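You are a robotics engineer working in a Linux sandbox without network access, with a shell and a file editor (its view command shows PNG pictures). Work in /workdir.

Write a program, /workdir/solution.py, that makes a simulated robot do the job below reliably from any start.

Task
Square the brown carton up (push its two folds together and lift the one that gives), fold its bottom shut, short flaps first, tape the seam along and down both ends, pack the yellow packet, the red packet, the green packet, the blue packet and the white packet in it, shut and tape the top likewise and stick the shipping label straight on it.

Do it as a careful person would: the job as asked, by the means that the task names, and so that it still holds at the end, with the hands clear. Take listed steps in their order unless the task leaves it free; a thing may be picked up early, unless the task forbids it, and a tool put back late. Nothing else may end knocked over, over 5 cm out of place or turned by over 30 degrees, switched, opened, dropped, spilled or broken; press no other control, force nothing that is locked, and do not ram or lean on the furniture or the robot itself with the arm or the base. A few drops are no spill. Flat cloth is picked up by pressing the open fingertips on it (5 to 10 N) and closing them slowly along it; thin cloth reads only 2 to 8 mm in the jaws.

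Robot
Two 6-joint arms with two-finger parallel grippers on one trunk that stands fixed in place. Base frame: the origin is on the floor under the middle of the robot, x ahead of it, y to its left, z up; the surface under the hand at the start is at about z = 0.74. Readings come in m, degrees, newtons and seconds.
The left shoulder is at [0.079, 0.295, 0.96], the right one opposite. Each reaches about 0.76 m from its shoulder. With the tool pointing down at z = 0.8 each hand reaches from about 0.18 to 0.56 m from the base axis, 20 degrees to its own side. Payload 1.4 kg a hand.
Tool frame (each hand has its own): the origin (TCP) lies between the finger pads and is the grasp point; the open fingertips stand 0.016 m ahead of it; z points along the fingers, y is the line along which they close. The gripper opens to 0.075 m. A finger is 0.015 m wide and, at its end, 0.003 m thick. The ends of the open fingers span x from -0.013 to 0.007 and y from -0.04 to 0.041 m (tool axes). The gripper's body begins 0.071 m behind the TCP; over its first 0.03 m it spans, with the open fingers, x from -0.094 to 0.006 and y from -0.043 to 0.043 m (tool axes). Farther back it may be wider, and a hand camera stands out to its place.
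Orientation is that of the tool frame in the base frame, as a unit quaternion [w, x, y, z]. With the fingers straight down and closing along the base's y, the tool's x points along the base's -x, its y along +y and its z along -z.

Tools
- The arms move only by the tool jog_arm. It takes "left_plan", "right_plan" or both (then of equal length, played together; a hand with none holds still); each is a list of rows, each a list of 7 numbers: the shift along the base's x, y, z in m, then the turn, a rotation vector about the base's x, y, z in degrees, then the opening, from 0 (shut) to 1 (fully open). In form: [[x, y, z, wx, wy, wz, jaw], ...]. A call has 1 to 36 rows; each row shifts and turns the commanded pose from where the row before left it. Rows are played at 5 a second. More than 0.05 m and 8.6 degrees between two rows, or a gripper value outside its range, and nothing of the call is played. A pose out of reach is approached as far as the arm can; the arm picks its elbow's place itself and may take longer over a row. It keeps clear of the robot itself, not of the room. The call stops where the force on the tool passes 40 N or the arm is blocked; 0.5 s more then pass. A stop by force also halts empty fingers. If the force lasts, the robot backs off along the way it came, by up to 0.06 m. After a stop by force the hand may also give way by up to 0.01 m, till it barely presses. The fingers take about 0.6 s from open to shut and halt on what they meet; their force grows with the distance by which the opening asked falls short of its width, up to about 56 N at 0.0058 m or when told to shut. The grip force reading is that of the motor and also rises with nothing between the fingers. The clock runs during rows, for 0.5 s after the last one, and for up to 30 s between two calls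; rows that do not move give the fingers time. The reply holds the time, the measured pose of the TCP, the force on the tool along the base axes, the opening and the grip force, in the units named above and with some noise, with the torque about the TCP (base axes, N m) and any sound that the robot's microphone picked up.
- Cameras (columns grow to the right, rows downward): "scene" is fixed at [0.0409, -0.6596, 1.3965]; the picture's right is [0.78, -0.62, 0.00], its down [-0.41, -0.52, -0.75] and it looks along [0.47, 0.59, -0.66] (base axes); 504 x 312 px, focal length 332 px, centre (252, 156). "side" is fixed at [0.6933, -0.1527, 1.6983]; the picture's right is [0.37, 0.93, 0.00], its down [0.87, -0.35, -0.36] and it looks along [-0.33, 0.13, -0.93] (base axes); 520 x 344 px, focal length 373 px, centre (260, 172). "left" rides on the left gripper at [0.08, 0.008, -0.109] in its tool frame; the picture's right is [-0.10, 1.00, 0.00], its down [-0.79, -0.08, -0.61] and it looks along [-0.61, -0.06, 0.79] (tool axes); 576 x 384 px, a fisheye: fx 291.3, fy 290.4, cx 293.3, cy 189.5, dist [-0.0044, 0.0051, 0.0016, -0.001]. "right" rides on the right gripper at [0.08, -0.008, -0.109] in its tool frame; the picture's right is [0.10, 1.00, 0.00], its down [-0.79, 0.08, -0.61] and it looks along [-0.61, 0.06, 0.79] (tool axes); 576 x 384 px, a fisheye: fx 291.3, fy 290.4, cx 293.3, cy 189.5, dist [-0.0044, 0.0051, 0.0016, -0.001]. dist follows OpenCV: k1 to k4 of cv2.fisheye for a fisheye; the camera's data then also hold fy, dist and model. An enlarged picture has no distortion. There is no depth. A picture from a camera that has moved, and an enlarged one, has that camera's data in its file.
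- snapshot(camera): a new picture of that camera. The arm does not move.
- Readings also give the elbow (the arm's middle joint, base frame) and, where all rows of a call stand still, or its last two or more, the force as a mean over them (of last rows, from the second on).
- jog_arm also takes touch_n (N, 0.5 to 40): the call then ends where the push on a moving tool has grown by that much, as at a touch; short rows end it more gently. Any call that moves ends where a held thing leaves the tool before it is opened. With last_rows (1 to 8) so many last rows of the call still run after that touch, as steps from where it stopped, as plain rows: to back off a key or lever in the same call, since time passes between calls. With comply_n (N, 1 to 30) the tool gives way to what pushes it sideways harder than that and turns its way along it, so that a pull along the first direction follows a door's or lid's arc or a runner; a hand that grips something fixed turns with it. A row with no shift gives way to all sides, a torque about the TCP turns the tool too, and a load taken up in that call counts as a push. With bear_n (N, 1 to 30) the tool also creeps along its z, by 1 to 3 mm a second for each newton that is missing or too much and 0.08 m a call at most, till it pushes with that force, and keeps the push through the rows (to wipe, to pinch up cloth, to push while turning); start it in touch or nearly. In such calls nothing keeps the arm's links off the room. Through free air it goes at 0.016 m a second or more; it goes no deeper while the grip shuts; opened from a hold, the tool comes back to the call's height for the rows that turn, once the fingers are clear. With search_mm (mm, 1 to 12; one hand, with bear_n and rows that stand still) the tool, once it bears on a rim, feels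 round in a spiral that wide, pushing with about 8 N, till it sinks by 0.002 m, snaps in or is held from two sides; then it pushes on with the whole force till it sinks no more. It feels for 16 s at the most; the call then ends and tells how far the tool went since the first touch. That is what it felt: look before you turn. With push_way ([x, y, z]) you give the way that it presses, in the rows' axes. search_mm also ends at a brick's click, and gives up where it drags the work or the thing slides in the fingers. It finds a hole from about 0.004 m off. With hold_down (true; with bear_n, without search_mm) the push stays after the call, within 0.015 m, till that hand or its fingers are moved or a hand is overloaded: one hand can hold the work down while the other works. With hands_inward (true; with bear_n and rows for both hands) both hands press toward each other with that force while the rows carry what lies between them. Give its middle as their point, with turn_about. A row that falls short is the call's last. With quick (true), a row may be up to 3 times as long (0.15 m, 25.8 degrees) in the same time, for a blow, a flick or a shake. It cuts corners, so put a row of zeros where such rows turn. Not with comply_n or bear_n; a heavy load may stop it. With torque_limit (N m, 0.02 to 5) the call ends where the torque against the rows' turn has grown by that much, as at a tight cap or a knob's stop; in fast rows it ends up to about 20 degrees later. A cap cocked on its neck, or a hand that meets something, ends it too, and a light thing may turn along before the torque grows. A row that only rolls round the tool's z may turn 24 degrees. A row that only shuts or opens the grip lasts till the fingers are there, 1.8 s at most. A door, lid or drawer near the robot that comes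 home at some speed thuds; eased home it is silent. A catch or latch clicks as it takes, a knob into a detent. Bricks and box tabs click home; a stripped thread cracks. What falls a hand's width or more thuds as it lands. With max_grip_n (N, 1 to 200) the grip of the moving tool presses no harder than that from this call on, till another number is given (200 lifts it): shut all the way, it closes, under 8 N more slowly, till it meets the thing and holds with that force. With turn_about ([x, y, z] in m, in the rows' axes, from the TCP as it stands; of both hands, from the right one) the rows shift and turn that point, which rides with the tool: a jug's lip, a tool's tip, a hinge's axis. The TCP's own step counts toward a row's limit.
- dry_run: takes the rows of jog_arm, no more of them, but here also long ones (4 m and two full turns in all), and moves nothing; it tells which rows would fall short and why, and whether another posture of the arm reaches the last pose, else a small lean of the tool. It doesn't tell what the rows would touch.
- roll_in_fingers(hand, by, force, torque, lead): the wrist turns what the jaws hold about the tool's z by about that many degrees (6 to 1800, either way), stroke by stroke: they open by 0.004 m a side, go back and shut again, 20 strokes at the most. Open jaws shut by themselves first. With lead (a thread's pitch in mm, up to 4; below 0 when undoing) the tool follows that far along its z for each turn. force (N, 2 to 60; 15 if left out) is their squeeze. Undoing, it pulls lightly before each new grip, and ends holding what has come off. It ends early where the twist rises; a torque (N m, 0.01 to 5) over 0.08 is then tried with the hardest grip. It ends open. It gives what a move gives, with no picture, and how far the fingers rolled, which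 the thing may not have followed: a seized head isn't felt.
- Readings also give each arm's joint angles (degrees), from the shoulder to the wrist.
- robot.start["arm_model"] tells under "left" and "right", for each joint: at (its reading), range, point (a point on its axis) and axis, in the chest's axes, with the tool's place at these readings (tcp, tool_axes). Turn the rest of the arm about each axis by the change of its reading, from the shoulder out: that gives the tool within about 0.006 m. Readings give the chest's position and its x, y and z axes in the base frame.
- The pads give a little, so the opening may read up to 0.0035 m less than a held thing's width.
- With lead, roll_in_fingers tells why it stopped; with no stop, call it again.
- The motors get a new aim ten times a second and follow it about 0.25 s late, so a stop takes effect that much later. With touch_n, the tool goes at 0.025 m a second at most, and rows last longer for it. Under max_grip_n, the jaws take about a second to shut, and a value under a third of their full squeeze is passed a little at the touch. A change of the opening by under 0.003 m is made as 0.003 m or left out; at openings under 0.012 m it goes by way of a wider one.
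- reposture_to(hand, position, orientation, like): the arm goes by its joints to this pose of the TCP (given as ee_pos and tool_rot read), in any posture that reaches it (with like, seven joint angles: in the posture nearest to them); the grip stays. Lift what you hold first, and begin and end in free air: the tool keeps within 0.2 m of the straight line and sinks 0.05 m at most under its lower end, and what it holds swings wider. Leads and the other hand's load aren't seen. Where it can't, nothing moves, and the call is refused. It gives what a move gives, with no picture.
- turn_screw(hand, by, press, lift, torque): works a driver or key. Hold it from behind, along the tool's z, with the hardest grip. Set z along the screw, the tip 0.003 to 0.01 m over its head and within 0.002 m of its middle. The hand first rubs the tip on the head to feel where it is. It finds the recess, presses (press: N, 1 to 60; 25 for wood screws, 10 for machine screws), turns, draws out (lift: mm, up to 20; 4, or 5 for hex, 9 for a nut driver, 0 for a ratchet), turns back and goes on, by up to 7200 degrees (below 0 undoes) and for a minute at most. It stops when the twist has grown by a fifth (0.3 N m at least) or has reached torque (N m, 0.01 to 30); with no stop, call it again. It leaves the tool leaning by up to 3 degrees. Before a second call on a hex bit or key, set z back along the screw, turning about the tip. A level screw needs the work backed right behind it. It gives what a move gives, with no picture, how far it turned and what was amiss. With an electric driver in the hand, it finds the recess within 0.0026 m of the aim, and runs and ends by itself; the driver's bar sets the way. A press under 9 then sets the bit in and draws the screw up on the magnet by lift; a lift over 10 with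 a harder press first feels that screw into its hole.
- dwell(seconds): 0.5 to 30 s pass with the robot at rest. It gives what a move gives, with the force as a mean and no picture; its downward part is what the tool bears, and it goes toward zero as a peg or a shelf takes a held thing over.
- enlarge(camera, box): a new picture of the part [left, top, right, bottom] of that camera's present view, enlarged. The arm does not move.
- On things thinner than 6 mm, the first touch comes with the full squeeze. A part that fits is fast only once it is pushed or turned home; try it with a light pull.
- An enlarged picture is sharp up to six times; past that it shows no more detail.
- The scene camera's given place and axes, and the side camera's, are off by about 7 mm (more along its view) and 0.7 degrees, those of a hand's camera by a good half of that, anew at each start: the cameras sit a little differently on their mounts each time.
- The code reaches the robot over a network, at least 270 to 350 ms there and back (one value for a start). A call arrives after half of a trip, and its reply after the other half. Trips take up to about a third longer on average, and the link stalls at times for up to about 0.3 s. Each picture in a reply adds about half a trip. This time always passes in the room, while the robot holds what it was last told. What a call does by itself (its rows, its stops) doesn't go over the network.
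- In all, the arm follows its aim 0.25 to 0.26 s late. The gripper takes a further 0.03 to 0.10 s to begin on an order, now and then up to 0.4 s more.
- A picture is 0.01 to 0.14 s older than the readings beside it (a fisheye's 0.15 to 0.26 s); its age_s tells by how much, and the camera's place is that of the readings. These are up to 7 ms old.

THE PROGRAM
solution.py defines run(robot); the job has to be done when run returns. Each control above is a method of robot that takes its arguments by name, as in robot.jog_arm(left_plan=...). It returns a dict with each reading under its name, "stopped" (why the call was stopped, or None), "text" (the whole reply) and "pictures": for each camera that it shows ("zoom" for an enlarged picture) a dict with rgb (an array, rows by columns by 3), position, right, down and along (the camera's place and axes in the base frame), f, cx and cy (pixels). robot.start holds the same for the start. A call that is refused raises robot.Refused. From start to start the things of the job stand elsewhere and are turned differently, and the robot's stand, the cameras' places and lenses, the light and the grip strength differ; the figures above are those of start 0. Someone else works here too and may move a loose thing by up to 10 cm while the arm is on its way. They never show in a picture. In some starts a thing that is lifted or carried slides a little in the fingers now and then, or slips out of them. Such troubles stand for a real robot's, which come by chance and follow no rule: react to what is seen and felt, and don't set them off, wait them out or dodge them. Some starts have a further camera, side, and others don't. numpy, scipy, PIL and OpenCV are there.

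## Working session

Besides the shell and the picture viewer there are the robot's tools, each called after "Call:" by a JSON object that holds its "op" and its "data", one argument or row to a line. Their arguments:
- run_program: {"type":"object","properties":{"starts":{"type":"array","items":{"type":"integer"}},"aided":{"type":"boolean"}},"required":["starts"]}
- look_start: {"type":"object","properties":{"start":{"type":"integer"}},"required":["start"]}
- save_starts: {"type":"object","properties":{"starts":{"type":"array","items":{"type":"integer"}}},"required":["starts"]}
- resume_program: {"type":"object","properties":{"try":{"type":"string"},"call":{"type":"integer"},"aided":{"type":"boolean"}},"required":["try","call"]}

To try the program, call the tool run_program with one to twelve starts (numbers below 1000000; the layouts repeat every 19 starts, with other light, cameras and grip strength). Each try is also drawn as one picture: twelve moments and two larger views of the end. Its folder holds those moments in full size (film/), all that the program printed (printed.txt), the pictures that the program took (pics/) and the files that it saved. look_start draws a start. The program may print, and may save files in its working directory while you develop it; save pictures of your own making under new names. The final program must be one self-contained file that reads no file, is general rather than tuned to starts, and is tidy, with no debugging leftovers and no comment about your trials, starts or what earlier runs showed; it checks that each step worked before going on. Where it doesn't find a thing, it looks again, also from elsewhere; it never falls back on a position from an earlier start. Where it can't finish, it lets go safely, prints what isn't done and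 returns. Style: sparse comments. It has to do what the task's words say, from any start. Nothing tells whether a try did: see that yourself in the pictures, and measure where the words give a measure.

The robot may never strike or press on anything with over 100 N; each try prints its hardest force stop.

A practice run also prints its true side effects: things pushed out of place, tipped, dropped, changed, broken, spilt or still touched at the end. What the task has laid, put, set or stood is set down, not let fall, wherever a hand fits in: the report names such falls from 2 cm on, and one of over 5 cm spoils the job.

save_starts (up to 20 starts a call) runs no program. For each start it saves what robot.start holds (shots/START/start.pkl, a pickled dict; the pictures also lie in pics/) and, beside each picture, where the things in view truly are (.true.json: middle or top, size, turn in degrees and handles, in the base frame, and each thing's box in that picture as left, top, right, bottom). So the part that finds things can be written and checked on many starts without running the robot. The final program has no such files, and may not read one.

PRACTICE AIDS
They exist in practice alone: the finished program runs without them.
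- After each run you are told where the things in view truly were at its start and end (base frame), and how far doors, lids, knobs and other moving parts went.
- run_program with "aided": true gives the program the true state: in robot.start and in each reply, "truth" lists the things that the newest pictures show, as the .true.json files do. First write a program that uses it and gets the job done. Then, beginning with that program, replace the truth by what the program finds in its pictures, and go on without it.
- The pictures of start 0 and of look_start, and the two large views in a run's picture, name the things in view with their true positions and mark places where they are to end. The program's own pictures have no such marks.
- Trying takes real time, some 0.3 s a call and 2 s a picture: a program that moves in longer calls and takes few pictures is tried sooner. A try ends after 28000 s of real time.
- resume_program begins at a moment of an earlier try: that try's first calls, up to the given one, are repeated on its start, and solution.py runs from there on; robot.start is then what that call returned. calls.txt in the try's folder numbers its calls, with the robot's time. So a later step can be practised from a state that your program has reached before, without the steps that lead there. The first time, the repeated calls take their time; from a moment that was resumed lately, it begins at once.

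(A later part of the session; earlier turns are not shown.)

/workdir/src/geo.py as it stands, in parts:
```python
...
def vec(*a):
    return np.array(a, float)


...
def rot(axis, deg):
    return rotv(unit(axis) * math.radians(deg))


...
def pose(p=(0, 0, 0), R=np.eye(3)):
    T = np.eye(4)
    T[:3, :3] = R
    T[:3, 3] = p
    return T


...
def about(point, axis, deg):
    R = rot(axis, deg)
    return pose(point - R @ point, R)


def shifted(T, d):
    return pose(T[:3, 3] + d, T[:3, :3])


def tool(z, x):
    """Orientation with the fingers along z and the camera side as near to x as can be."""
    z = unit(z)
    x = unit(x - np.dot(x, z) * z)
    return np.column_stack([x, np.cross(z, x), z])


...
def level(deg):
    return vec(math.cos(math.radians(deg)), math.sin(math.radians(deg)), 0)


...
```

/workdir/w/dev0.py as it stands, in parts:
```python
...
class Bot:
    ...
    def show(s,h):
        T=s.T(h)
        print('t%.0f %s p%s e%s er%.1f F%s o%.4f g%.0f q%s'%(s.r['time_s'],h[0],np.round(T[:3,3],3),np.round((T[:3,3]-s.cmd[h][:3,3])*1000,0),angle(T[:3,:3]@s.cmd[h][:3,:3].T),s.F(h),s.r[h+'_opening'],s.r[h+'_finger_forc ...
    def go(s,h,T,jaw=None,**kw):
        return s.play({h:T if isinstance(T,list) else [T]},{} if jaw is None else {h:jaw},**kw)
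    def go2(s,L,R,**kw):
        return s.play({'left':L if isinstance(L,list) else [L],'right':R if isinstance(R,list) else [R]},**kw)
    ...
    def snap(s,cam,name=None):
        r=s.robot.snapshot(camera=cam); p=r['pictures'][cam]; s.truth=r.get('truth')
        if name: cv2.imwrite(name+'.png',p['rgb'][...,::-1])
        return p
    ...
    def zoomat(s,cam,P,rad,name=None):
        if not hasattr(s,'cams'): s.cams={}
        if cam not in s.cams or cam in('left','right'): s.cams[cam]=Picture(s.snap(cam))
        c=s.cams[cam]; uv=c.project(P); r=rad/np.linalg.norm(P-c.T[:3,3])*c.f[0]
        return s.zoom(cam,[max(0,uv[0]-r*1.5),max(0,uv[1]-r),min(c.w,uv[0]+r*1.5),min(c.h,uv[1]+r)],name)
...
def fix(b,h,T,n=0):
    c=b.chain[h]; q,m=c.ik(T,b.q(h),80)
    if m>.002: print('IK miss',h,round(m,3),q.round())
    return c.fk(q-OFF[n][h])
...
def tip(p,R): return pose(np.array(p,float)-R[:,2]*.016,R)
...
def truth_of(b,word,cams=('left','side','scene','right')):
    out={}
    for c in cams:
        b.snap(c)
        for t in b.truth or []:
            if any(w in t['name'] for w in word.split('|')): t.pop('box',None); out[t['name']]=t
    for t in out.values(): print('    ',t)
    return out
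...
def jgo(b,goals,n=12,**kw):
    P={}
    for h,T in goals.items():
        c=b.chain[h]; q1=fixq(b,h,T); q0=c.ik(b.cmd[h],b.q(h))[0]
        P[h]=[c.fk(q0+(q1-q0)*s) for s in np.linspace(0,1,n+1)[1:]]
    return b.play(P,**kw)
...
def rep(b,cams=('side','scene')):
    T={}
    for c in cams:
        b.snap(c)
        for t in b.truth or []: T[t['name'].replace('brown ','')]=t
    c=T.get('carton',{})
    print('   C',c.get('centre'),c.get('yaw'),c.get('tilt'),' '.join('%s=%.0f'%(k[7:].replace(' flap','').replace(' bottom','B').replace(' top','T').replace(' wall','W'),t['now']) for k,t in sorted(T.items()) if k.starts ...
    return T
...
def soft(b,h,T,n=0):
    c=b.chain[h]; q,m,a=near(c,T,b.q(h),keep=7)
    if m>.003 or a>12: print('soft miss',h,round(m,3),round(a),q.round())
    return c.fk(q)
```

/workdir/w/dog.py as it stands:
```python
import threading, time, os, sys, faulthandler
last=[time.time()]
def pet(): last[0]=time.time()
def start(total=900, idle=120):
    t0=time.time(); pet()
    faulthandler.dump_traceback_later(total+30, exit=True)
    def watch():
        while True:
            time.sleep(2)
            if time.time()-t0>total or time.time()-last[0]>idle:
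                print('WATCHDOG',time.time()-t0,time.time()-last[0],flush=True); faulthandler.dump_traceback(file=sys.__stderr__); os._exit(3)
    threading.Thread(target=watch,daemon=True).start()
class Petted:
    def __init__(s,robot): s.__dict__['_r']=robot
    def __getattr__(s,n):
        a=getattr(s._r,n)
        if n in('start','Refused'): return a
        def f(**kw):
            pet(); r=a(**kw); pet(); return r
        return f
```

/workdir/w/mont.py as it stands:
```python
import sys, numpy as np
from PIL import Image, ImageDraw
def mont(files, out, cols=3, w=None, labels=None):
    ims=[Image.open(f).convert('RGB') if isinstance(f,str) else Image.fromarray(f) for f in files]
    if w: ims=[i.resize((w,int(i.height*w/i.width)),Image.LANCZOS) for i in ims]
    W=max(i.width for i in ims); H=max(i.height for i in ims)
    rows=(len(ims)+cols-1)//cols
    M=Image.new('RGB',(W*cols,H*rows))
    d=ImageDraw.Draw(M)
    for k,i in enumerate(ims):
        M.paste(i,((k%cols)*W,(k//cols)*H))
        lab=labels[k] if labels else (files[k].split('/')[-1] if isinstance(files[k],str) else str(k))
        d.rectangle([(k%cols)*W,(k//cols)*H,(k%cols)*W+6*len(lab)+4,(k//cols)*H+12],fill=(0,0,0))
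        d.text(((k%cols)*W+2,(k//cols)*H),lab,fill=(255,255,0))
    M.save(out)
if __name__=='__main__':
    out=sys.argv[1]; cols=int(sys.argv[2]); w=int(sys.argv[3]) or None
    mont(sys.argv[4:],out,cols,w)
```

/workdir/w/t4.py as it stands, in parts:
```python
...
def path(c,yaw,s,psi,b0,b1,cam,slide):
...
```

View /tmp/m.png

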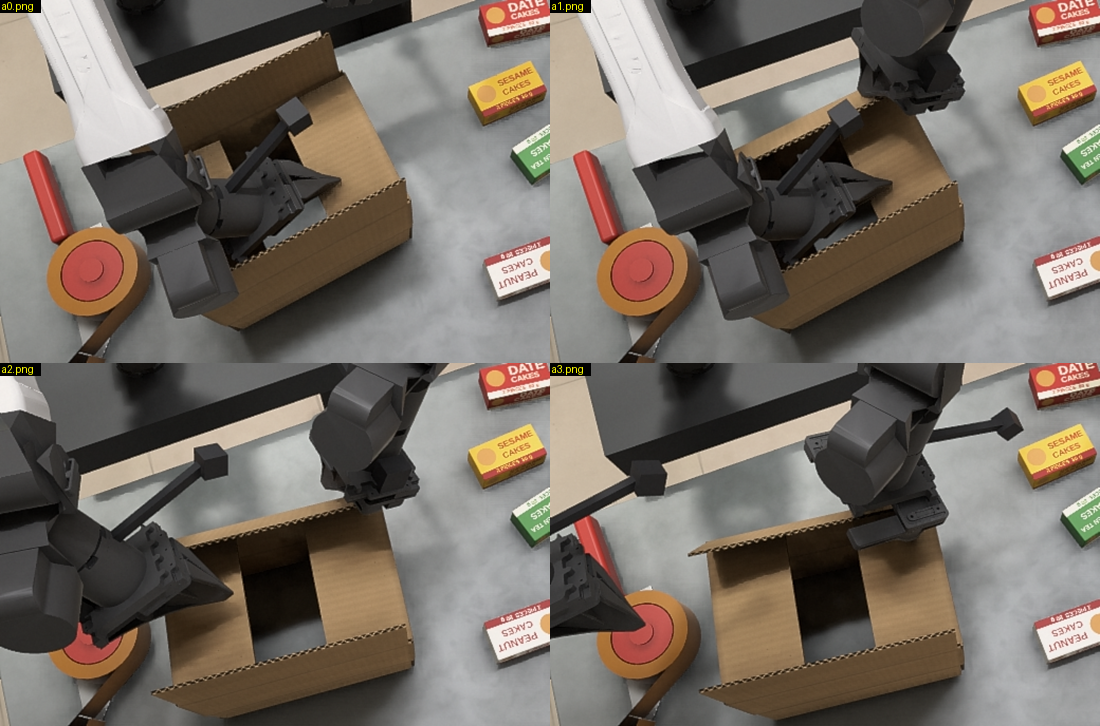

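```bash
cd /workdir
cat > solution.py <<'E'
import sys; sys.path.insert(0,'/workdir/w')
from dev0 import *
def run(robot):
    sys.stdout=open('log.txt','w',buffering=1)
    b=Bot(robot,600,'035_start0')
    c=vec(.394,-.213,.927); u=level(-83); v=np.cross(Z,u)
    tn=lambda a: math.tan(math.radians(a))
    def P(h,a,w,z,t,fw,x): return fix(b,h,soft(b,h,tip(c+u*a+v*w+Z*z,rot(u,fw)@tool(-Z+u*tn(t),x))))
    H=lambda a,w,z,t=35,fw=20: P('right',a,w,z,-t,fw,-u)
    L=lambda a,w,z,t=25,fw=-20: P('left',a,w,z,t,fw,-v)
    R=lambda a,w,z,t=20,fw=15: P('right',a,w,z,-t,fw,-u)
    b.go2([L(-.13,-.08,.12,30,0),L(-.085,-.125,.11,30,-10)],[H(.03,0,.12,25,25),H(-.06,.03,.11,30,25)])
    b.go('right',[H(-.06,.035,.04),H(-.06,.035,-.014)],step=.015); rep(b); b.zoomat('side',c,.2,'a0')
    b.go('left',[L(-.075,-.115,.085),L(-.075,-.095,.055)],step=.012); rep(b)
    b.go('left',[L(-.075,-.08,.025)],step=.012); rep(b); b.zoomat('side',c,.2,'a1')
    b.go2([L(-.075,-.07,.005),L(-.075,-.07,.005)],[H(-.05,.04,.04),H(.05,.035,.11,25,25)]); rep(b)
    b.go('left',[L(-.075,-.055,0,25,0),L(-.075,-.045,-.006,20,20)],step=.012); rep(b)
    def arcr(th):
        t=math.radians(th); r=np.interp(th,[0,60,90],[.072,.062,.055]); return (.05,.093-r*math.sin(t),r*math.cos(t),15,np.interp(th,[0,90],[30,15]))
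    b.go('right',[R(.05,.12,.11,15,30),R(*arcr(-20))],show=False)
    b.go('right',[R(*arcr(t)) for t in(0,15,30,45)],step=.012); rep(b); b.zoomat('side',c,.2,'a2')
    b.go('right',[R(*arcr(t)) for t in(60,75,93)],step=.012); rep(b)
    S=lambda a,z: P('left',a,0,z,28,0,-u)
    b.go('left',[L(-.1,-.05,.07,25,10)],show=False); b.go('left',[S(-.09,.08)],jaw=1,show=False); rep(b)
    b.go('left',[S(-.08,.03),S(-.08,-.006)],step=.012); rep(b)
    b.go('right',[R(.1,.04,.06),R(.18,.03,.09,0,25)]); rep(b); b.zoomat('side',c,.2,'a3')
E
cd w; python3 fake0.py 0; grep -i "miss\|reach" /tmp/fk/log.txt | head -8;  grep "^t" /tmp/fk/log.txt | sed 's/ e\[.*q\[/ q[/' | head -7
```

```text
soft miss left 0.004 5 [ 50.  51.  24.  76.  75. -30.]
t4 l p[ 0.26  -0.138  1.053] q[53 32 56 68 68 68]
t4 r p[ 0.41  -0.158  1.048] q[ 3  3 99 54 59 83]
t7 r p[ 0.417 -0.158  0.923] q[  2  15 115  33  54  80]
t9 l p[ 0.294 -0.145  0.997] q[49 50 38 79 60 63]
t10 l p[ 0.309 -0.144  0.967] q[47 52 42 74 60 62]
t12 l p[ 0.319 -0.142  0.947] q[46 53 44 72 60 61]
t12 r p[ 0.428 -0.265  1.048] q[-13  10  88  67  59  65]
```

Call:
{"op": "resume_program", "data": {
  "try": "035_start0",
  "call": 139,
  "aided": true
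}}

```text
start 0: the program ran to its end; ended at 276 s after 38 calls; force stops 0; side effects: ct carton is still touched; ct carton front bottom is still touched; ct carton left bottom is still touched; picture: runs/040_start0/film.png
truly, at the start (base frame, m): brown carton middle [0.377, -0.099, 0.742], turned -89.0 degrees; yellow packet middle [0.328, 0.108, 0.757], turned 93.0 degrees; brown carton inside top [0.332, -0.1, 0.828], turned -89.0 degrees; red packet middle [0.227, 0.166, 0.757], turned 83.0 degrees; green packet middle [0.424, 0.13, 0.757], turned -78.0 degrees; blue packet middle [0.408, 0.246, 0.757], turned 23.0 degrees; white packet middle [0.558, 0.033, 0.757], turned -92.0 degrees; shipping label middle [0.582, 0.194, 0.815], turned -97.0 degrees; brown carton left bottom flap middle [0.286, -0.066, 0.749], turned to 0.0 degrees (shut 90.0, open 0.0); brown carton front bottom flap middle [0.283, -0.101, 0.742], turned to 0.0 degrees (shut 90.0, open 0.0); brown carton left wall middle [0.376, -0.064, 0.749], turned to 2.0 degrees (shut 90.0, open 0.0); brown carton back bottom flap middle [0.286, -0.271, 0.752], turned to 0.0 degrees (shut 90.0, open 0.0); brown carton left top flap middle [0.466, -0.062, 0.749], turned to 0.0 degrees (shut 90.0, open 0.0); label feeder middle [0.608, 0.191, 0.777], turned -97.0 degrees; brown carton front top flap middle [0.471, -0.097, 0.742], turned to 0.0 degrees (shut 90.0, open 0.0); brown carton back wall middle [0.38, -0.269, 0.752], turned to 178.0 degrees (shut 90.0, open 0.0)
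truly, at the end (base frame, m): brown carton middle [0.441, -0.213, 0.876], turned -85.0 degrees; yellow packet middle [0.328, 0.108, 0.757], turned 93.0 degrees; brown carton inside top [0.527, -0.206, 0.921], turned -85.0 degrees; red packet middle [0.227, 0.166, 0.757], turned 83.0 degrees; green packet middle [0.424, 0.13, 0.757], turned -78.0 degrees; blue packet middle [0.408, 0.246, 0.757], turned 23.0 degrees; white packet middle [0.558, 0.033, 0.757], turned -92.0 degrees; shipping label middle [0.582, 0.194, 0.815], turned -97.0 degrees; brown carton front bottom flap middle [0.414, -0.215, 0.961], turned to -38.5 degrees (shut 90.0, open 0.0); brown carton left bottom flap middle [0.52, -0.128, 0.934], turned to 74.9 degrees (shut 90.0, open 0.0); brown carton left wall middle [0.518, -0.086, 0.876], turned to 88.6 degrees (shut 90.0, open 0.0); brown carton right bottom flap middle [0.535, -0.294, 0.948], turned to 54.6 degrees (shut 90.0, open 0.0); brown carton front top flap middle [0.437, -0.213, 0.783], turned to -5.8 degrees (shut 90.0, open 0.0); brown carton right wall middle [0.537, -0.329, 0.876], turned to 88.6 degrees (shut 90.0, open 0.0); brown carton left top flap middle [0.518, -0.085, 0.786], turned to -1.2 degrees (shut 90.0, open 0.0); brown carton back bottom flap middle [0.615, -0.202, 0.97], turned to -1.3 degrees (shut 90.0, open 0.0)
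truly, parts that move: brown carton left bottom flap turns from 90 (shut) to 0 (open) degrees: 0 at the start, 0 to 101.6 on the way, 74.9 at the end; brown carton front bottom flap turns from 90 (shut) to 0 (open) degrees: 0 at the start, -46.5 to 0 on the way, -38.5 at the end; brown carton left wall turns from 90 (shut) to 0 (open) degrees: 2 at the start, 2 to 90.3 on the way, 88.6 at the end; brown carton back bottom flap turns from 90 (shut) to 0 (open) degrees: 0 at the start, -1.5 to 0 on the way, -1.3 at the end; brown carton left top flap turns from 90 (shut) to 0 (open) degrees: 0 at the start, -1.2 to 1.3 on the way, -1.2 at the end; brown carton front top flap turns from 90 (shut) to 0 (open) degrees: 0 at the start, -20.2 to 0 on the way, -5.8 at the end; brown carton back wall turns from 90 (shut) to 0 (open) degrees: 178 at the start, 89.7 to 178 on the way, 91.9 at the end; brown carton right bottom flap turns from 90 (shut) to 0 (open) degrees: 69.1 at the start, 54.6 to 102.2 on the way, 54.6 at the end
```

```bash
cd /workdir; d=$(./last); grep -v "soft miss" $d/log.txt; python3 w/mont.py /tmp/m.png 2 500 $d/a0.png $d/a1.png $d/a2.png $d/a3.png; tail -1 $d/calls.txt
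```

```text
t235 l p[ 0.263 -0.14   1.057] e[ 2. -2.  4.] er1.5 F[-7.9  9.3 -5.7] o0.0000 g31 q[54 32 54 69 68 67]
t235 r p[ 0.41  -0.155  1.049] e[0. 3. 1.] er0.9 F[ 3.5 -1.8  3. ] o0.0000 g41 q[ 4  4 98 55 59 82]
t237 r p[ 0.414 -0.156  0.926] e[-2.  2.  2.] er1.3 F[-0.9 -0.6  5.9] o0.0000 g41 q[  2  15 114  34  54  80]
   C [0.309, -0.221, 0.876] -83.0 90 backW=92 leftB=102 leftW=88 rightB=102
t242 l p[ 0.282 -0.152  1.026] e[-12.  -7.  29.] er6.9 F[-7.2  9.3 13.3] o0.0000 g30 q[49 50 36 80 54 65]
   C [0.309, -0.221, 0.876] -83.0 90 backT=2 backW=92 leftB=102 leftW=88 rightB=102
t245 l p[ 0.281 -0.152  1.018] e[-28.  -8.  51.] er13.3 F[-2.8  6.8 26.1] o0.0000 g30 q[48 50 40 78 47 64]
   C [0.31, -0.221, 0.876] -83.0 90 backT=2 backW=92 frontB=-3 leftB=102 leftW=88 rightB=102
t248 l p[ 0.282 -0.155  1.006] e[-37. -13.  59.] er16.3 F[-9.5  5.5 25.3] o0.0000 g30 q[47 52 42 76 44 63]
t248 r p[ 0.432 -0.263  1.05 ] e[4. 2. 2.] er0.9 F[ 0.7  1.  -3.1] o0.0000 g41 q[-13  10  88  66  59  66]
   C [0.34, -0.224, 0.872] -83.0 89 backW=90 frontB=-25 frontT=-20 leftB=73 leftW=90 rightB=69 rightW=90
t252 l p[ 0.327 -0.145  0.938] e[-7. -2.  0.] er2.6 F[ 4.4 -8.4  3.3] o0.0000 g31 q[56 36 69 48 95 59]
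   C [0.445, -0.208, 0.876] -88.0 90 frontB=-45 frontT=-8 leftB=73 leftW=90 rightB=69 rightW=90
t257 r p[ 0.444 -0.261  0.988] e[3. 0. 2.] er0.7 F[ 4.9 -0.7  0.4] o0.0000 g41 q[-9 10 99 53 70 72]
   C [0.445, -0.208, 0.876] -88.0 90 backW=90 frontB=-44 frontT=-8 leftB=73 leftW=90 rightB=69 rightW=90
t261 r p[ 0.439 -0.259  0.945] e[6. 4. 7.] er2.1 F[ 0.6 -1.4  4.4] o0.0000 g41 q[ -8  15 101  51  72  72]
   C [0.445, -0.208, 0.876] -89.0 90 backW=90 frontB=-42 frontT=-8 leftB=73 rightB=69 rightW=90
   C [0.445, -0.21, 0.876] -91.0 89 backW=92 frontB=-36 frontT=-6 leftB=73 rightB=69 rightW=88
t271 l p[ 0.392 -0.13   0.946] e[ 9. -1.  9.] er2.7 F[ 5.4 -3.  10.6] o0.0750 g0 q[ 51  50  43  60  77 -30]
   C [0.437, -0.21, 0.876] -88.0 90 frontB=-40 frontT=-6 leftB=76 leftW=89 rightB=69 rightW=89
t274 r p[ 0.436 -0.385  1.03 ] e[-2.  4. -1.] er1.8 F[ 5.5 -2.5  2.9] o0.0000 g42 q[-23  10  86  63  78  59]
   C [0.441, -0.213, 0.876] -85.0 90 frontB=-38 frontT=-6 leftB=75 leftW=89 rightB=55 rightW=89
177 275.5 s enlarge
```

View /tmp/m.png

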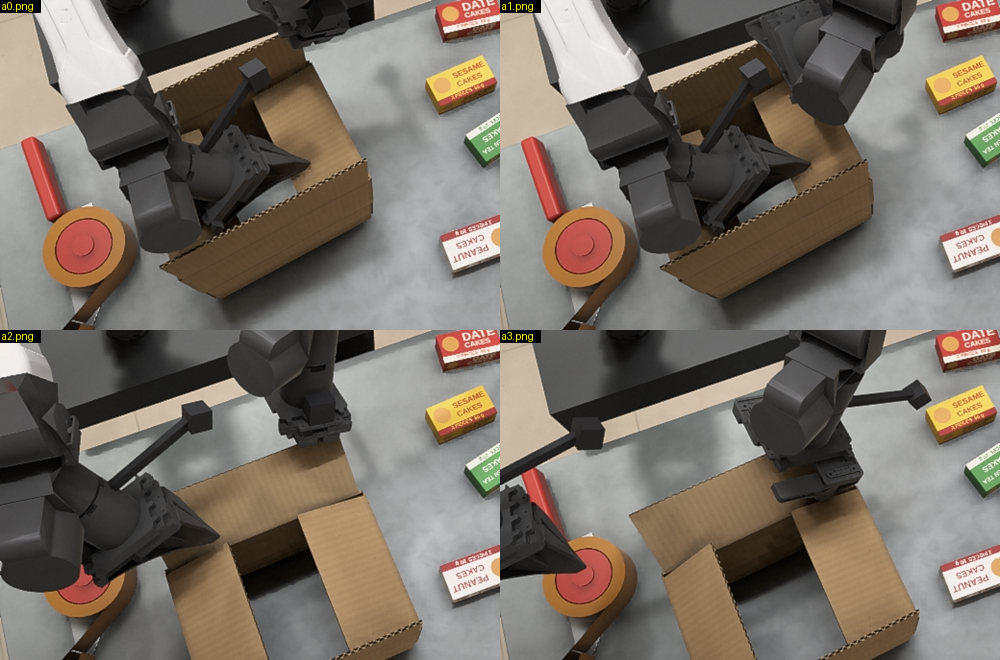

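```bash
cd /workdir
cat > solution.py <<'E'
import sys; sys.path.insert(0,'/workdir/w')
from dev0 import *
def run(robot):
    sys.stdout=open('log.txt','w',buffering=1)
    b=Bot(robot,600,'035_start0')
    c=vec(.394,-.213,.927); u=level(-83); v=np.cross(Z,u)
    tn=lambda a: math.tan(math.radians(a))
    def P(h,a,w,z,t,fw,x): return fix(b,h,soft(b,h,tip(c+u*a+v*w+Z*z,rot(u,fw)@tool(-Z+u*tn(t),x))))
    H=lambda a,w,z,t=35,fw=20: P('right',a,w,z,-t,fw,-u)
    hinge=c-v*.0865
    def G(phi,back=0):
        R=tool(-Z+u*tn(62),-u); T=pose(hinge-u*.097+Z*.062-R[:,2]*back,R)
        return fix(b,'left',about(hinge,u,-phi)@T)
    b.go('left',shifted(b.cmd['left'],-u*.1),show=False)
    jgo(b,{'left':G(0,.07)},jaw={'left':.55},show=False)
    b.go2([G(0,.07),G(0,.05)],[H(.03,0,.12,25,25),H(-.06,.03,.11,30,25)])
    b.go2([G(0,.02),G(0)],[H(-.06,.035,.04),H(-.06,.035,-.014)],step=.015)
    b.go('left',G(0),jaw=0,hold=5,max_grip_n=15); rep(b); b.zoomat('side',c,.2,'a0')
    b.go('left',[G(p) for p in(15,30,45)],turn=5); rep(b); b.zoomat('side',c,.2,'a1')
    b.go2([G(55),G(65),G(70)],[H(-.055,.045,.01),H(-.04,.045,.05),H(.06,0,.10,25,25)]); rep(b)
    b.go('right',[H(.075,-.035,.06,15,15),H(.075,-.035,.02,15,15)]); rep(b)
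    b.go('left',G(70),jaw=.2,hold=3,show=False); b.go('left',G(70,.07),show=False)
    b.go('right',H(.075,-.04,-.006,15,15),step=.01); rep(b); b.zoomat('side',c,.2,'a2')
    S=lambda a,w,z,fw=0: P('left',a,w,z,30,fw,-u)
    def arc(th):
        t=math.radians(th); r=np.interp(th,[0,60,90],[.07,.058,.05]); return (-.08,.089-.0375-r*math.sin(t),r*math.cos(t),np.interp(th,[0,60,90],[15,10,0]))
    b.go('left',[S(-.15,-.02,.10,0),S(-.085,.075,.11,15)],jaw=1,show=False)
    b.go('left',[S(*arc(-20))],show=False)
    b.go('left',[S(*arc(t)) for t in(0,15,30,45)],step=.012); rep(b)
    b.go('left',[S(*arc(t)) for t in(60,75,97)],step=.012); rep(b)
    b.go('right',[H(.1,-.03,.06,15,15),H(.18,0,.09,0,25)]); rep(b); b.zoomat('side',c,.2,'a3')
E
cd w; python3 fake0.py 0; grep -i "miss\|reach" /tmp/fk/log.txt | head -8;  grep "^t" /tmp/fk/log.txt | sed 's/ e\[.*q\[/ q[/'
```

```text
soft miss left 0.016 4 [ 47.  50.  24.  70.  84. -38.]
soft miss left 0.005 2 [ 47.  54.  25.  67.  84. -38.]
t11 l p[ 0.29  -0.085  1.015] q[ 50   1 115   5  61 -17]
t11 r p[ 0.41  -0.158  1.048] q[ 3  3 99 54 59 83]
t14 l p[ 0.295 -0.129  0.992] q[ 54  11 110  -1  64 -14]
t14 r p[ 0.417 -0.158  0.923] q[  2  15 115  33  54  80]
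t16 l p[ 0.295 -0.129  0.992] q[ 54  11 110  -1  64 -14]
t18 l p[ 0.339 -0.123  0.973] q[40 30 93  4 32 14]
t21 l p[ 0.353 -0.121  0.951] q[ 36  42  92 -15  19  44]
t21 r p[ 0.395 -0.28   1.038] q[-17   5  97  66  58  60]
t23 r p[ 0.364 -0.297  0.96 ] q[-17   2 111  58  71  62]
t27 r p[ 0.359 -0.297  0.934] q[-17   3 117  52  71  62]
t35 l p[ 0.389 -0.128  0.986] q[ 53  42  49  56  84 -31]
t37 l p[ 0.385 -0.129  0.937] q[ 50  47  50  56  74 -29]
t39 r p[ 0.408 -0.393  1.031] q[-26   5  93  61  78  56]
```

Call:
{"op": "resume_program", "data": {
  "try": "035_start0",
  "call": 139,
  "aided": true
}}

```text
start 0: the program ran to its end; ended at 284 s after 37 calls; force stops 0; side effects: ct carton back bottom is still touched; ct carton front bottom is still touched; picture: runs/041_start0/film.png
truly, at the start (base frame, m): brown carton middle [0.377, -0.099, 0.742], turned -89.0 degrees; yellow packet middle [0.328, 0.108, 0.757], turned 93.0 degrees; brown carton inside top [0.332, -0.1, 0.828], turned -89.0 degrees; red packet middle [0.227, 0.166, 0.757], turned 83.0 degrees; green packet middle [0.424, 0.13, 0.757], turned -78.0 degrees; blue packet middle [0.408, 0.246, 0.757], turned 23.0 degrees; white packet middle [0.558, 0.033, 0.757], turned -92.0 degrees; shipping label middle [0.582, 0.194, 0.815], turned -97.0 degrees; brown carton left bottom flap middle [0.286, -0.066, 0.749], turned to 0.0 degrees (shut 90.0, open 0.0); brown carton front bottom flap middle [0.283, -0.101, 0.742], turned to 0.0 degrees (shut 90.0, open 0.0); brown carton left wall middle [0.376, -0.064, 0.749], turned to 2.0 degrees (shut 90.0, open 0.0); brown carton back bottom flap middle [0.286, -0.271, 0.752], turned to 0.0 degrees (shut 90.0, open 0.0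); brown carton left top flap middle [0.466, -0.062, 0.749], turned to 0.0 degrees (shut 90.0, open 0.0); label feeder middle [0.608, 0.191, 0.777], turned -97.0 degrees; brown carton front top flap middle [0.471, -0.097, 0.742], turned to 0.0 degrees (shut 90.0, open 0.0); brown carton back wall middle [0.38, -0.269, 0.752], turned to 178.0 degrees (shut 90.0, open 0.0)
truly, at the end (base frame, m): brown carton middle [0.284, -0.167, 0.876], turned -73.0 degrees; yellow packet middle [0.328, 0.108, 0.757], turned 93.0 degrees; brown carton inside top [0.367, -0.141, 0.921], turned -73.0 degrees; red packet middle [0.227, 0.166, 0.757], turned 83.0 degrees; green packet middle [0.424, 0.13, 0.757], turned -78.0 degrees; blue packet middle [0.408, 0.246, 0.757], turned 23.0 degrees; white packet middle [0.558, 0.033, 0.757], turned -92.0 degrees; shipping label middle [0.582, 0.194, 0.815], turned -97.0 degrees; brown carton back bottom flap middle [0.454, -0.119, 0.97], turned to -3.7 degrees (shut 90.0, open 0.0); brown carton left bottom flap middle [0.344, -0.068, 0.925], turned to 87.9 degrees (shut 90.0, open 0.0); brown carton back wall middle [0.452, -0.12, 0.876], turned to 91.6 degrees (shut 90.0, open 0.0); brown carton right bottom flap middle [0.392, -0.218, 0.929], turned to 82.8 degrees (shut 90.0, open 0.0); brown carton front bottom flap middle [0.306, -0.16, 0.964], turned to 31.4 degrees (shut 90.0, open 0.0); brown carton left wall middle [0.332, -0.027, 0.876], turned to 88.4 degrees (shut 90.0, open 0.0); brown carton right wall middle [0.404, -0.26, 0.876], turned to 88.4 degrees (shut 90.0, open 0.0); brown carton back top flap middle [0.451, -0.12, 0.783], turned to 1.2 degrees (shut 90.0, open 0.0)
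truly, parts that move: brown carton left bottom flap turns from 90 (shut) to 0 (open) degrees: 0 at the start, 0 to 99.4 on the way, 87.9 at the end; brown carton front bottom flap turns from 90 (shut) to 0 (open) degrees: 0 at the start, -1.5 to 65 on the way, 31.4 at the end; brown carton left wall turns from 90 (shut) to 0 (open) degrees: 2 at the start, 2 to 89.9 on the way, 88.4 at the end; brown carton back bottom flap turns from 90 (shut) to 0 (open) degrees: 0 at the start, -3.7 to 0 on the way, -3.7 at the end; brown carton left top flap turns from 90 (shut) to 0 (open) degrees: 0 at the start, 0 to 1.3 on the way, 1.3 at the end; brown carton front top flap turns from 90 (shut) to 0 (open) degrees: 0 at the start, 0 to 0 on the way, 0 at the end; brown carton back wall turns from 90 (shut) to 0 (open) degrees: 178 at the start, 90.1 to 178 on the way, 91.6 at the end; brown carton right bottom flap turns from 90 (shut) to 0 (open) degrees: 69.1 at the start, 69.1 to 100 on the way, 82.8 at the end
```

```bash
cd /workdir; d=$(./last); grep -v "soft miss" $d/log.txt; python3 w/mont.py /tmp/m.png 2 500 $d/a0.png $d/a1.png $d/a2.png $d/a3.png; tail -1 $d/calls.txt
```

```text
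t242 l p[ 0.288 -0.083  1.014] e[-2.  2. -1.] er0.7 F[-3.9  5.  -1.9] o0.0416 g0 q[ 50   1 115   6  61 -17]
t242 r p[ 0.407 -0.155  1.048] e[-4.  2. -0.] er1.1 F[ 0.6 -1.5  2.6] o0.0000 g41 q[ 4  3 99 56 59 82]
t245 l p[ 0.294 -0.128  0.993] e[-1.  1.  1.] er0.6 F[-4.4  5.7 -1.5] o0.0416 g0 q[ 54  10 110   0  64 -15]
t245 r p[ 0.415 -0.156  0.928] e[-2.  2.  5.] er1.4 F[-2.   0.7  5.8] o0.0000 g41 q[  2  15 114  35  54  80]
t249 l p[ 0.294 -0.13   0.995] e[-1. -1.  3.] er0.4 F[-0.4  0.1  2.5] o0.0029 g27 q[ 54  11 110   0  64 -15]
   C [0.31, -0.221, 0.876] -83.0 90 backT=2 backW=92 leftB=99 leftW=88 rightB=100
t254 l p[ 0.342 -0.127  0.978] e[ 4. -4.  5.] er3.1 F[-6.   2.8  3.7] o0.0029 g28 q[40 30 93  3 33 13]
   C [0.316, -0.225, 0.876] -83.0 90 backT=5 backW=91 frontB=40 leftB=98 leftW=89 rightB=99
t258 l p[ 0.355 -0.124  0.959] e[ 2. -3.  8.] er4.3 F[-4.9  3.4  5.9] o0.0032 g17 q[ 36  42  92 -16  19  42]
t258 r p[ 0.399 -0.281  1.039] e[ 4. -1.  1.] er0.9 F[-0.2  0.1 -2.3] o0.0000 g41 q[-18   5  96  66  58  61]
   C [0.313, -0.227, 0.88] -84.0 90 backB=-3 backW=90 frontB=64 leftB=88 leftW=90 rightB=88 rightW=90
t261 r p[ 0.359 -0.293  0.966] e[-5.  4.  5.] er1.3 F[-1.4 -1.   3.1] o0.0000 g41 q[-16   2 111  61  71  62]
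   C [0.314, -0.226, 0.877] -83.0 90 backB=-2 backW=91 frontB=65 leftB=89 leftW=89 rightB=88 rightW=89
t267 r p[ 0.356 -0.294  0.938] e[-3.  4.  3.] er0.8 F[0.1 0.5 3. ] o0.0000 g41 q[-17   2 116  54  71  62]
   C [0.334, -0.16, 0.876] -93.0 90 frontB=52 leftB=89 leftW=88 rightB=86 rightW=88
t276 l p[ 0.389 -0.126  0.984] e[ 1.  3. -2.] er1.1 F[ 8.6 -9.5  3.9] o0.0750 g0 q[ 53  42  49  57  84 -32]
   C [0.291, -0.165, 0.876] -76.0 90 backW=92 frontB=32 leftB=88 leftW=88 rightB=83 rightW=88
t280 l p[ 0.388 -0.132  0.943] e[ 3. -3.  6.] er1.9 F[-6.3  7.7  1. ] o0.0748 g0 q[ 50  46  50  55  75 -29]
   C [0.284, -0.167, 0.876] -73.0 90 backB=-4 backW=92 frontB=32 leftB=88 leftW=88 rightB=83 rightW=88
t282 r p[ 0.406 -0.386  1.031] e[-2.  7.  1.] er1.7 F[-1.1  1.4 -2.1] o0.0000 g41 q[-26   5  92  63  77  57]
   C [0.284, -0.167, 0.876] -73.0 90 backB=-4 backW=92 frontB=31 leftB=88 leftW=88 rightB=83 rightW=88
176 283.9 s enlarge
```

View /tmp/m.png

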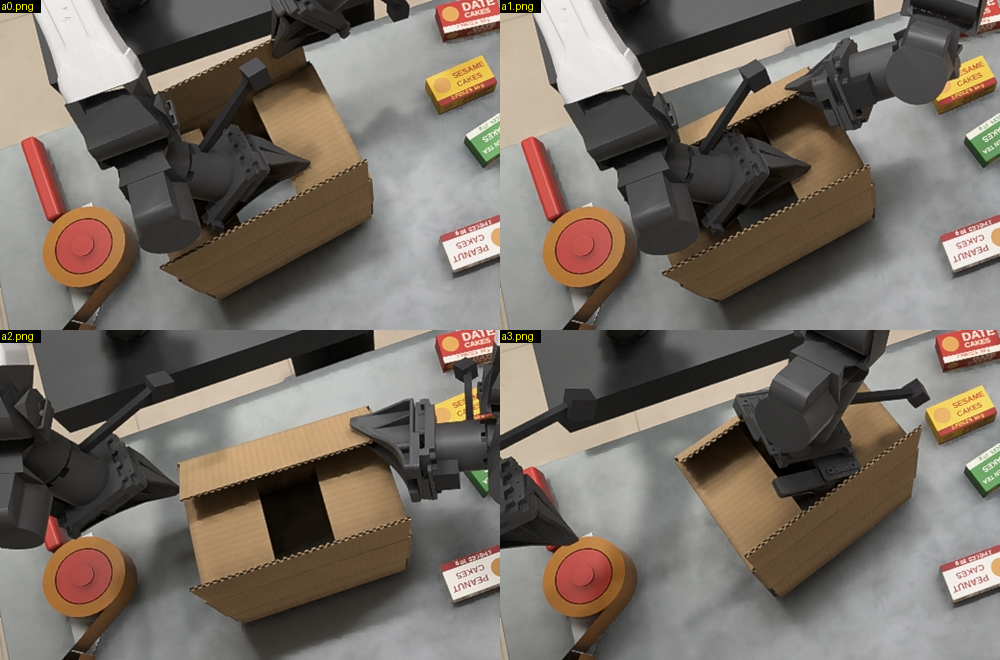

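```bash
cd /workdir; d=$(./last); ls $d/film; sed -n 155,168p $d/calls.txt; ls $d/pics | tail -22 | grep png | tr '\n' ' '
```

```text
00_230s.png
01_242s.png
02_250s.png
03_255s.png
04_259s.png
05_262s.png
06_262s.png
07_268s.png
08_277s.png
09_280s.png
10_283s.png
11_284s.png
155 258.9 s snapshot
156 261.0 s jog_arm
157 261.4 s snapshot
158 261.9 s snapshot
159 264.0 s jog_arm
160 265.5 s jog_arm
161 267.0 s jog_arm
162 267.4 s snapshot
163 267.8 s snapshot
164 268.4 s enlarge
165 272.4 s jog_arm
166 273.7 s jog_arm
167 276.4 s jog_arm
168 276.7 s snapshot
194_scene.png 198_side.png 199_scene.png 200_zoom.png 204_side.png 205_scene.png 207_side.png 208_scene.png 210_side.png 211_scene.png 212_zoom.png 
```

View /workdir/runs/041_start0/a2.png

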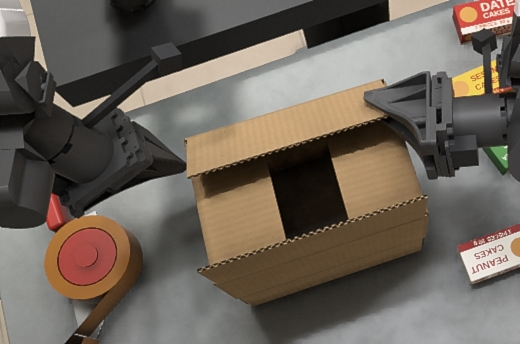

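```bash
cd /workdir
python3 - <<'E'
s=open('solution.py').read()
s=s.replace("def G(phi,back=0):","def G(phi,back=0,up=0):").replace("Z*.062-R[:,2]*back,R)","Z*.062-R[:,2]*back-v*up,R)")
s=s.replace("[G(55),G(65),G(70)]","[G(55),G(65),G(73)]")
s=s.replace("H(.075,-.035,.02,15,15)]); rep(b)","H(.075,-.035,.026,15,15)]); rep(b)")
s=s.replace("b.go('left',G(70),jaw=.2,hold=3,show=False); b.go('left',G(70,.07),show=False)","b.go('left',[G(73,0,.002),G(70,0,.006),G(66,0,.008)],jaw=.5,hold=2); rep(b); b.go('left',G(66,.07,.008)); rep(b)")
open('solution.py','w').write(s)
E
cd w; python3 fake0.py 0; grep -i "miss\|reach" /tmp/fk/log.txt | head -8
```

```text
soft miss left 0.016 4 [ 47.  50.  24.  70.  84. -38.]
soft miss left 0.005 2 [ 47.  54.  25.  67.  84. -38.]
```

Call:
{"op": "resume_program", "data": {
  "try": "035_start0",
  "call": 139,
  "aided": true
}}

```text
start 0: the program ran to its end; ended at 287 s after 41 calls; force stops 0; side effects: ct carton back bottom is still touched; picture: runs/042_start0/film.png
truly, at the start (base frame, m): brown carton middle [0.377, -0.099, 0.742], turned -89.0 degrees; yellow packet middle [0.328, 0.108, 0.757], turned 93.0 degrees; brown carton inside top [0.332, -0.1, 0.828], turned -89.0 degrees; red packet middle [0.227, 0.166, 0.757], turned 83.0 degrees; green packet middle [0.424, 0.13, 0.757], turned -78.0 degrees; blue packet middle [0.408, 0.246, 0.757], turned 23.0 degrees; white packet middle [0.558, 0.033, 0.757], turned -92.0 degrees; shipping label middle [0.582, 0.194, 0.815], turned -97.0 degrees; brown carton left bottom flap middle [0.286, -0.066, 0.749], turned to 0.0 degrees (shut 90.0, open 0.0); brown carton front bottom flap middle [0.283, -0.101, 0.742], turned to 0.0 degrees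 (shut 90.0, open 0.0); brown carton left wall middle [0.376, -0.064, 0.749], turned to 2.0 degrees (shut 90.0, open 0.0); brown carton back bottom flap middle [0.286, -0.271, 0.752], turned to 0.0 degrees (shut 90.0, open 0.0); brown carton left top flap middle [0.466, -0.062, 0.749], turned to 0.0 degrees (shut 90.0, open 0.0); label feeder middle [0.608, 0.191, 0.777], turned -97.0 degrees; brown carton front top flap middle [0.471, -0.097, 0.742], turned to 0.0 degrees (shut 90.0, open 0.0); brown carton back wall middle [0.38, -0.269, 0.752], turned to 178.0 degrees (shut 90.0, open 0.0)
truly, at the end (base frame, m): brown carton middle [0.303, -0.226, 0.876], turned -80.0 degrees; yellow packet middle [0.328, 0.108, 0.757], turned 93.0 degrees; brown carton inside top [0.389, -0.211, 0.921], turned -80.0 degrees; red packet middle [0.227, 0.166, 0.757], turned 83.0 degrees; green packet middle [0.424, 0.13, 0.757], turned -78.0 degrees; blue packet middle [0.408, 0.246, 0.757], turned 23.0 degrees; white packet middle [0.558, 0.033, 0.757], turned -92.0 degrees; shipping label middle [0.582, 0.194, 0.815], turned -97.0 degrees; brown carton left bottom flap middle [0.374, -0.137, 0.924], turned to 88.8 degrees (shut 90.0, open 0.0); brown carton back bottom flap middle [0.468, -0.203, 0.97], turned to 10.1 degrees (shut 90.0, open 0.0); brown carton left wall middle [0.368, -0.094, 0.876], turned to 88.1 degrees (shut 90.0, open 0.0); brown carton back wall middle [0.475, -0.201, 0.876], turned to 91.9 degrees (shut 90.0, open 0.0); brown carton front bottom flap middle [0.337, -0.22, 0.953], turned to 53.0 degrees (shut 90.0, open 0.0); brown carton right bottom flap middle [0.404, -0.291, 0.926], turned to 86.7 degrees (shut 90.0, open 0.0); brown carton right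 wall middle [0.411, -0.334, 0.876], turned to 88.1 degrees (shut 90.0, open 0.0); brown carton left top flap middle [0.368, -0.095, 0.786], turned to 1.2 degrees (shut 90.0, open 0.0)
truly, parts that move: brown carton left bottom flap turns from 90 (shut) to 0 (open) degrees: 0 at the start, 0 to 99.4 on the way, 88.8 at the end; brown carton front bottom flap turns from 90 (shut) to 0 (open) degrees: 0 at the start, -1.5 to 90.2 on the way, 53 at the end; brown carton left wall turns from 90 (shut) to 0 (open) degrees: 2 at the start, 2 to 90.3 on the way, 88.1 at the end; brown carton back bottom flap turns from 90 (shut) to 0 (open) degrees: 0 at the start, -5.3 to 14.3 on the way, 10.1 at the end; brown carton left top flap turns from 90 (shut) to 0 (open) degrees: 0 at the start, 0 to 1.3 on the way, 1.2 at the end; brown carton front top flap turns from 90 (shut) to 0 (open) degrees: 0 at the start, 0 to 0 on the way, 0 at the end; brown carton back wall turns from 90 (shut) to 0 (open) degrees: 178 at the start, 89.7 to 178 on the way, 91.9 at the end; brown carton right bottom flap turns from 90 (shut) to 0 (open) degrees: 69.1 at the start, 69.1 to 100 on the way, 86.7 at the end
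```

```bash
cd /workdir; d=$(./last); grep -v "soft miss" $d/log.txt | tail -n +9; python3 w/mont.py /tmp/m.png 2 500 $d/a2.png $d/a3.png; tail -1 $d/calls.txt
```

```text
t258 l p[ 0.357 -0.125  0.957] e[ 3. -4. 10.] er5.3 F[-0.5  1.3  7.6] o0.0034 g18 q[ 36  43  92 -22  18  47]
t258 r p[ 0.399 -0.281  1.038] e[ 4. -1.  0.] er0.9 F[ 0.5 -0.3 -2.6] o0.0000 g41 q[-18   5  96  66  58  61]
   C [0.315, -0.227, 0.881] -83.0 91 backB=-5 backW=90 frontB=66 leftB=88 leftW=90 rightB=88 rightW=90
t261 r p[ 0.36  -0.294  0.971] e[-4.  3.  4.] er1.1 F[ 0.9 -1.1  3.1] o0.0000 g41 q[-16   2 109  62  71  62]
   C [0.315, -0.227, 0.881] -83.0 91 backB=-5 backW=90 frontB=66 leftB=88 leftW=90 rightB=88 rightW=90
t264 l p[ 0.346 -0.123  0.961] e[-1. -1. -0.] er0.8 F[-0.2 -0.5 -3.6] o0.0374 g0 q[ 37  40  92 -10  20  39]
   C [0.317, -0.223, 0.876] -84.0 90 backW=90 frontB=59 leftB=88 leftW=90 rightB=88 rightW=90
t266 l p[ 0.376 -0.062  0.975] e[ 6. -5.  1.] er1.2 F[-0.4 -1.1 -3.3] o0.0374 g0 q[29 36 90 11 16 22]
   C [0.317, -0.223, 0.876] -84.0 90 backW=90 frontB=58 leftB=88 leftW=90 rightB=88 rightW=90
t269 r p[ 0.367 -0.294  0.943] e[9. 4. 8.] er2.5 F[-0.2 -2.3  8.4] o0.0000 g41 q[-17   2 116  52  70  62]
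   C [0.315, -0.223, 0.876] -84.0 90 backW=90 frontB=90 leftB=90 leftW=90 rightB=90 rightW=90
t278 l p[ 0.407 -0.131  0.997] e[18. -2. 11.] er4.9 F[ 9.4 -4.7  7.6] o0.0750 g0 q[ 53  42  48  54  87 -33]
   C [0.305, -0.225, 0.876] -80.0 90 backB=14 backW=92 frontB=90 leftB=90 leftW=88 rightB=90 rightW=88
t282 l p[ 0.417 -0.135  0.958] e[32. -6. 21.] er9.7 F[ 5.9 -1.9 14.4] o0.0750 g1 q[ 50  46  49  51  80 -31]
   C [0.304, -0.225, 0.876] -80.0 90 backB=10 backW=92 frontB=90 leftB=90 leftW=88 rightB=90 rightW=88
t285 r p[ 0.406 -0.385  1.03 ] e[-2.  8. -0.] er1.9 F[ 0.1  0.3 -2.7] o0.0000 g41 q[-26   5  92  63  77  57]
   C [0.303, -0.226, 0.876] -80.0 90 backB=10 backW=92 frontB=53 leftB=89 leftW=88 rightB=87 rightW=88
180 286.2 s enlarge
```

View /tmp/m.png

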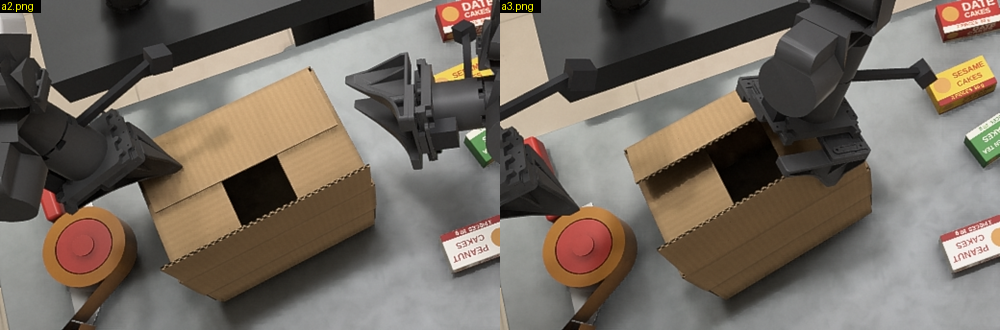

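```bash
cd /workdir; d=$(./last); sed -n 166,180p $d/calls.txt | tr '\n' ';'
cat > solution.py <<'E'
import sys; sys.path.insert(0,'/workdir/w')
from dev0 import *
def run(robot):
    sys.stdout=open('log.txt','w',buffering=1)
    b=Bot(robot,600,'042_start0')
    c=vec(.39,-.21,.927); u=level(-80); v=np.cross(Z,u)
    b.show('left'); b.show('right'); truth_of(b,'bottom flap|wall')
    b.snap('left','a0'); b.snap('right','a1')
    b.zoomat('scene',c+v*.07-u*.05+Z*.04,.09,'a2'); b.zoomat('side',c+v*.07-u*.05+Z*.04,.09,'a3')
E
```

```text
166 269.5 s snapshot;167 270.1 s snapshot;168 270.6 s enlarge;169 274.8 s jog_arm;170 276.0 s jog_arm;171 278.5 s jog_arm;172 278.9 s snapshot;173 279.5 s snapshot;174 281.7 s jog_arm;175 282.0 s snapshot;176 282.5 s snapshot;177 284.7 s jog_arm;178 285.2 s snapshot;179 285.7 s snapshot;180 286.2 s enlarge;
```

Call:
{"op": "resume_program", "data": {
  "try": "042_start0",
  "call": 173,
  "aided": true
}}

```text
start 0: the program ran to its end; ended at 285 s after 10 calls; force stops 0; side effects: ct carton back bottom is still touched; ct carton front bottom is still touched; picture: runs/043_start0/film.png
truly, at the start (base frame, m): brown carton middle [0.377, -0.099, 0.742], turned -89.0 degrees; yellow packet middle [0.328, 0.108, 0.757], turned 93.0 degrees; brown carton inside top [0.332, -0.1, 0.828], turned -89.0 degrees; red packet middle [0.227, 0.166, 0.757], turned 83.0 degrees; green packet middle [0.424, 0.13, 0.757], turned -78.0 degrees; blue packet middle [0.408, 0.246, 0.757], turned 23.0 degrees; white packet middle [0.558, 0.033, 0.757], turned -92.0 degrees; shipping label middle [0.582, 0.194, 0.815], turned -97.0 degrees; brown carton left bottom flap middle [0.286, -0.066, 0.749], turned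 to 0.0 degrees (shut 90.0, open 0.0); brown carton front bottom flap middle [0.283, -0.101, 0.742], turned to 0.0 degrees (shut 90.0, open 0.0); brown carton left wall middle [0.376, -0.064, 0.749], turned to 2.0 degrees (shut 90.0, open 0.0); brown carton back bottom flap middle [0.286, -0.271, 0.752], turned to 0.0 degrees (shut 90.0, open 0.0); brown carton left top flap middle [0.466, -0.062, 0.749], turned to 0.0 degrees (shut 90.0, open 0.0); label feeder middle [0.608, 0.191, 0.777], turned -97.0 degrees; brown carton front top flap middle [0.471, -0.097, 0.742], turned to 0.0 degrees (shut 90.0, open 0.0); brown carton back wall middle [0.38, -0.269, 0.752], turned to 178.0 degrees (shut 90.0, open 0.0)
truly, at the end (base frame, m): brown carton middle [0.305, -0.225, 0.876], turned -80.0 degrees; yellow packet middle [0.328, 0.108, 0.757], turned 93.0 degrees; brown carton inside top [0.39, -0.21, 0.921], turned -80.0 degrees; red packet middle [0.227, 0.166, 0.757], turned 83.0 degrees; green packet middle [0.424, 0.13, 0.757], turned -78.0 degrees; blue packet middle [0.408, 0.246, 0.757], turned 23.0 degrees; white packet middle [0.558, 0.033, 0.757], turned -92.0 degrees; shipping label middle [0.582, 0.194, 0.815], turned -97.0 degrees; brown carton right bottom flap middle [0.406, -0.29, 0.923], turned to 89.8 degrees (shut 90.0, open 0.0); brown carton left bottom flap middle [0.375, -0.136, 0.923], turned to 89.8 degrees (shut 90.0, open 0.0); brown carton front bottom flap middle [0.347, -0.218, 0.927], turned to 90.1 degrees (shut 90.0, open 0.0); brown carton right wall middle [0.412, -0.333, 0.876], turned to 87.7 degrees (shut 90.0, open 0.0); brown carton back bottom flap middle [0.466, -0.203, 0.969], turned to 14.3 degrees (shut 90.0, open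 0.0); brown carton left wall middle [0.37, -0.093, 0.876], turned to 87.7 degrees (shut 90.0, open 0.0); brown carton back wall middle [0.477, -0.201, 0.876], turned to 92.3 degrees (shut 90.0, open 0.0); brown carton right top flap middle [0.412, -0.333, 0.786], turned to 0.0 degrees (shut 90.0, open 0.0)
truly, parts that move: brown carton left bottom flap turns from 90 (shut) to 0 (open) degrees: 0 at the start, 0 to 99.4 on the way, 89.8 at the end; brown carton front bottom flap turns from 90 (shut) to 0 (open) degrees: 0 at the start, -1.5 to 90.1 on the way, 90.1 at the end; brown carton left wall turns from 90 (shut) to 0 (open) degrees: 2 at the start, 2 to 90.3 on the way, 87.7 at the end; brown carton back bottom flap turns from 90 (shut) to 0 (open) degrees: 0 at the start, -5.3 to 14.3 on the way, 14.3 at the end; brown carton left top flap turns from 90 (shut) to 0 (open) degrees: 0 at the start, 0 to 1.3 on the way, 1.2 at the end; brown carton front top flap turns from 90 (shut) to 0 (open) degrees: 0 at the start, 0 to 0 on the way, 0 at the end; brown carton back wall turns from 90 (shut) to 0 (open) degrees: 178 at the start, 89.7 to 178 on the way, 92.3 at the end; brown carton right bottom flap turns from 90 (shut) to 0 (open) degrees: 69.1 at the start, 69.1 to 100 on the way, 89.8 at the end
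```

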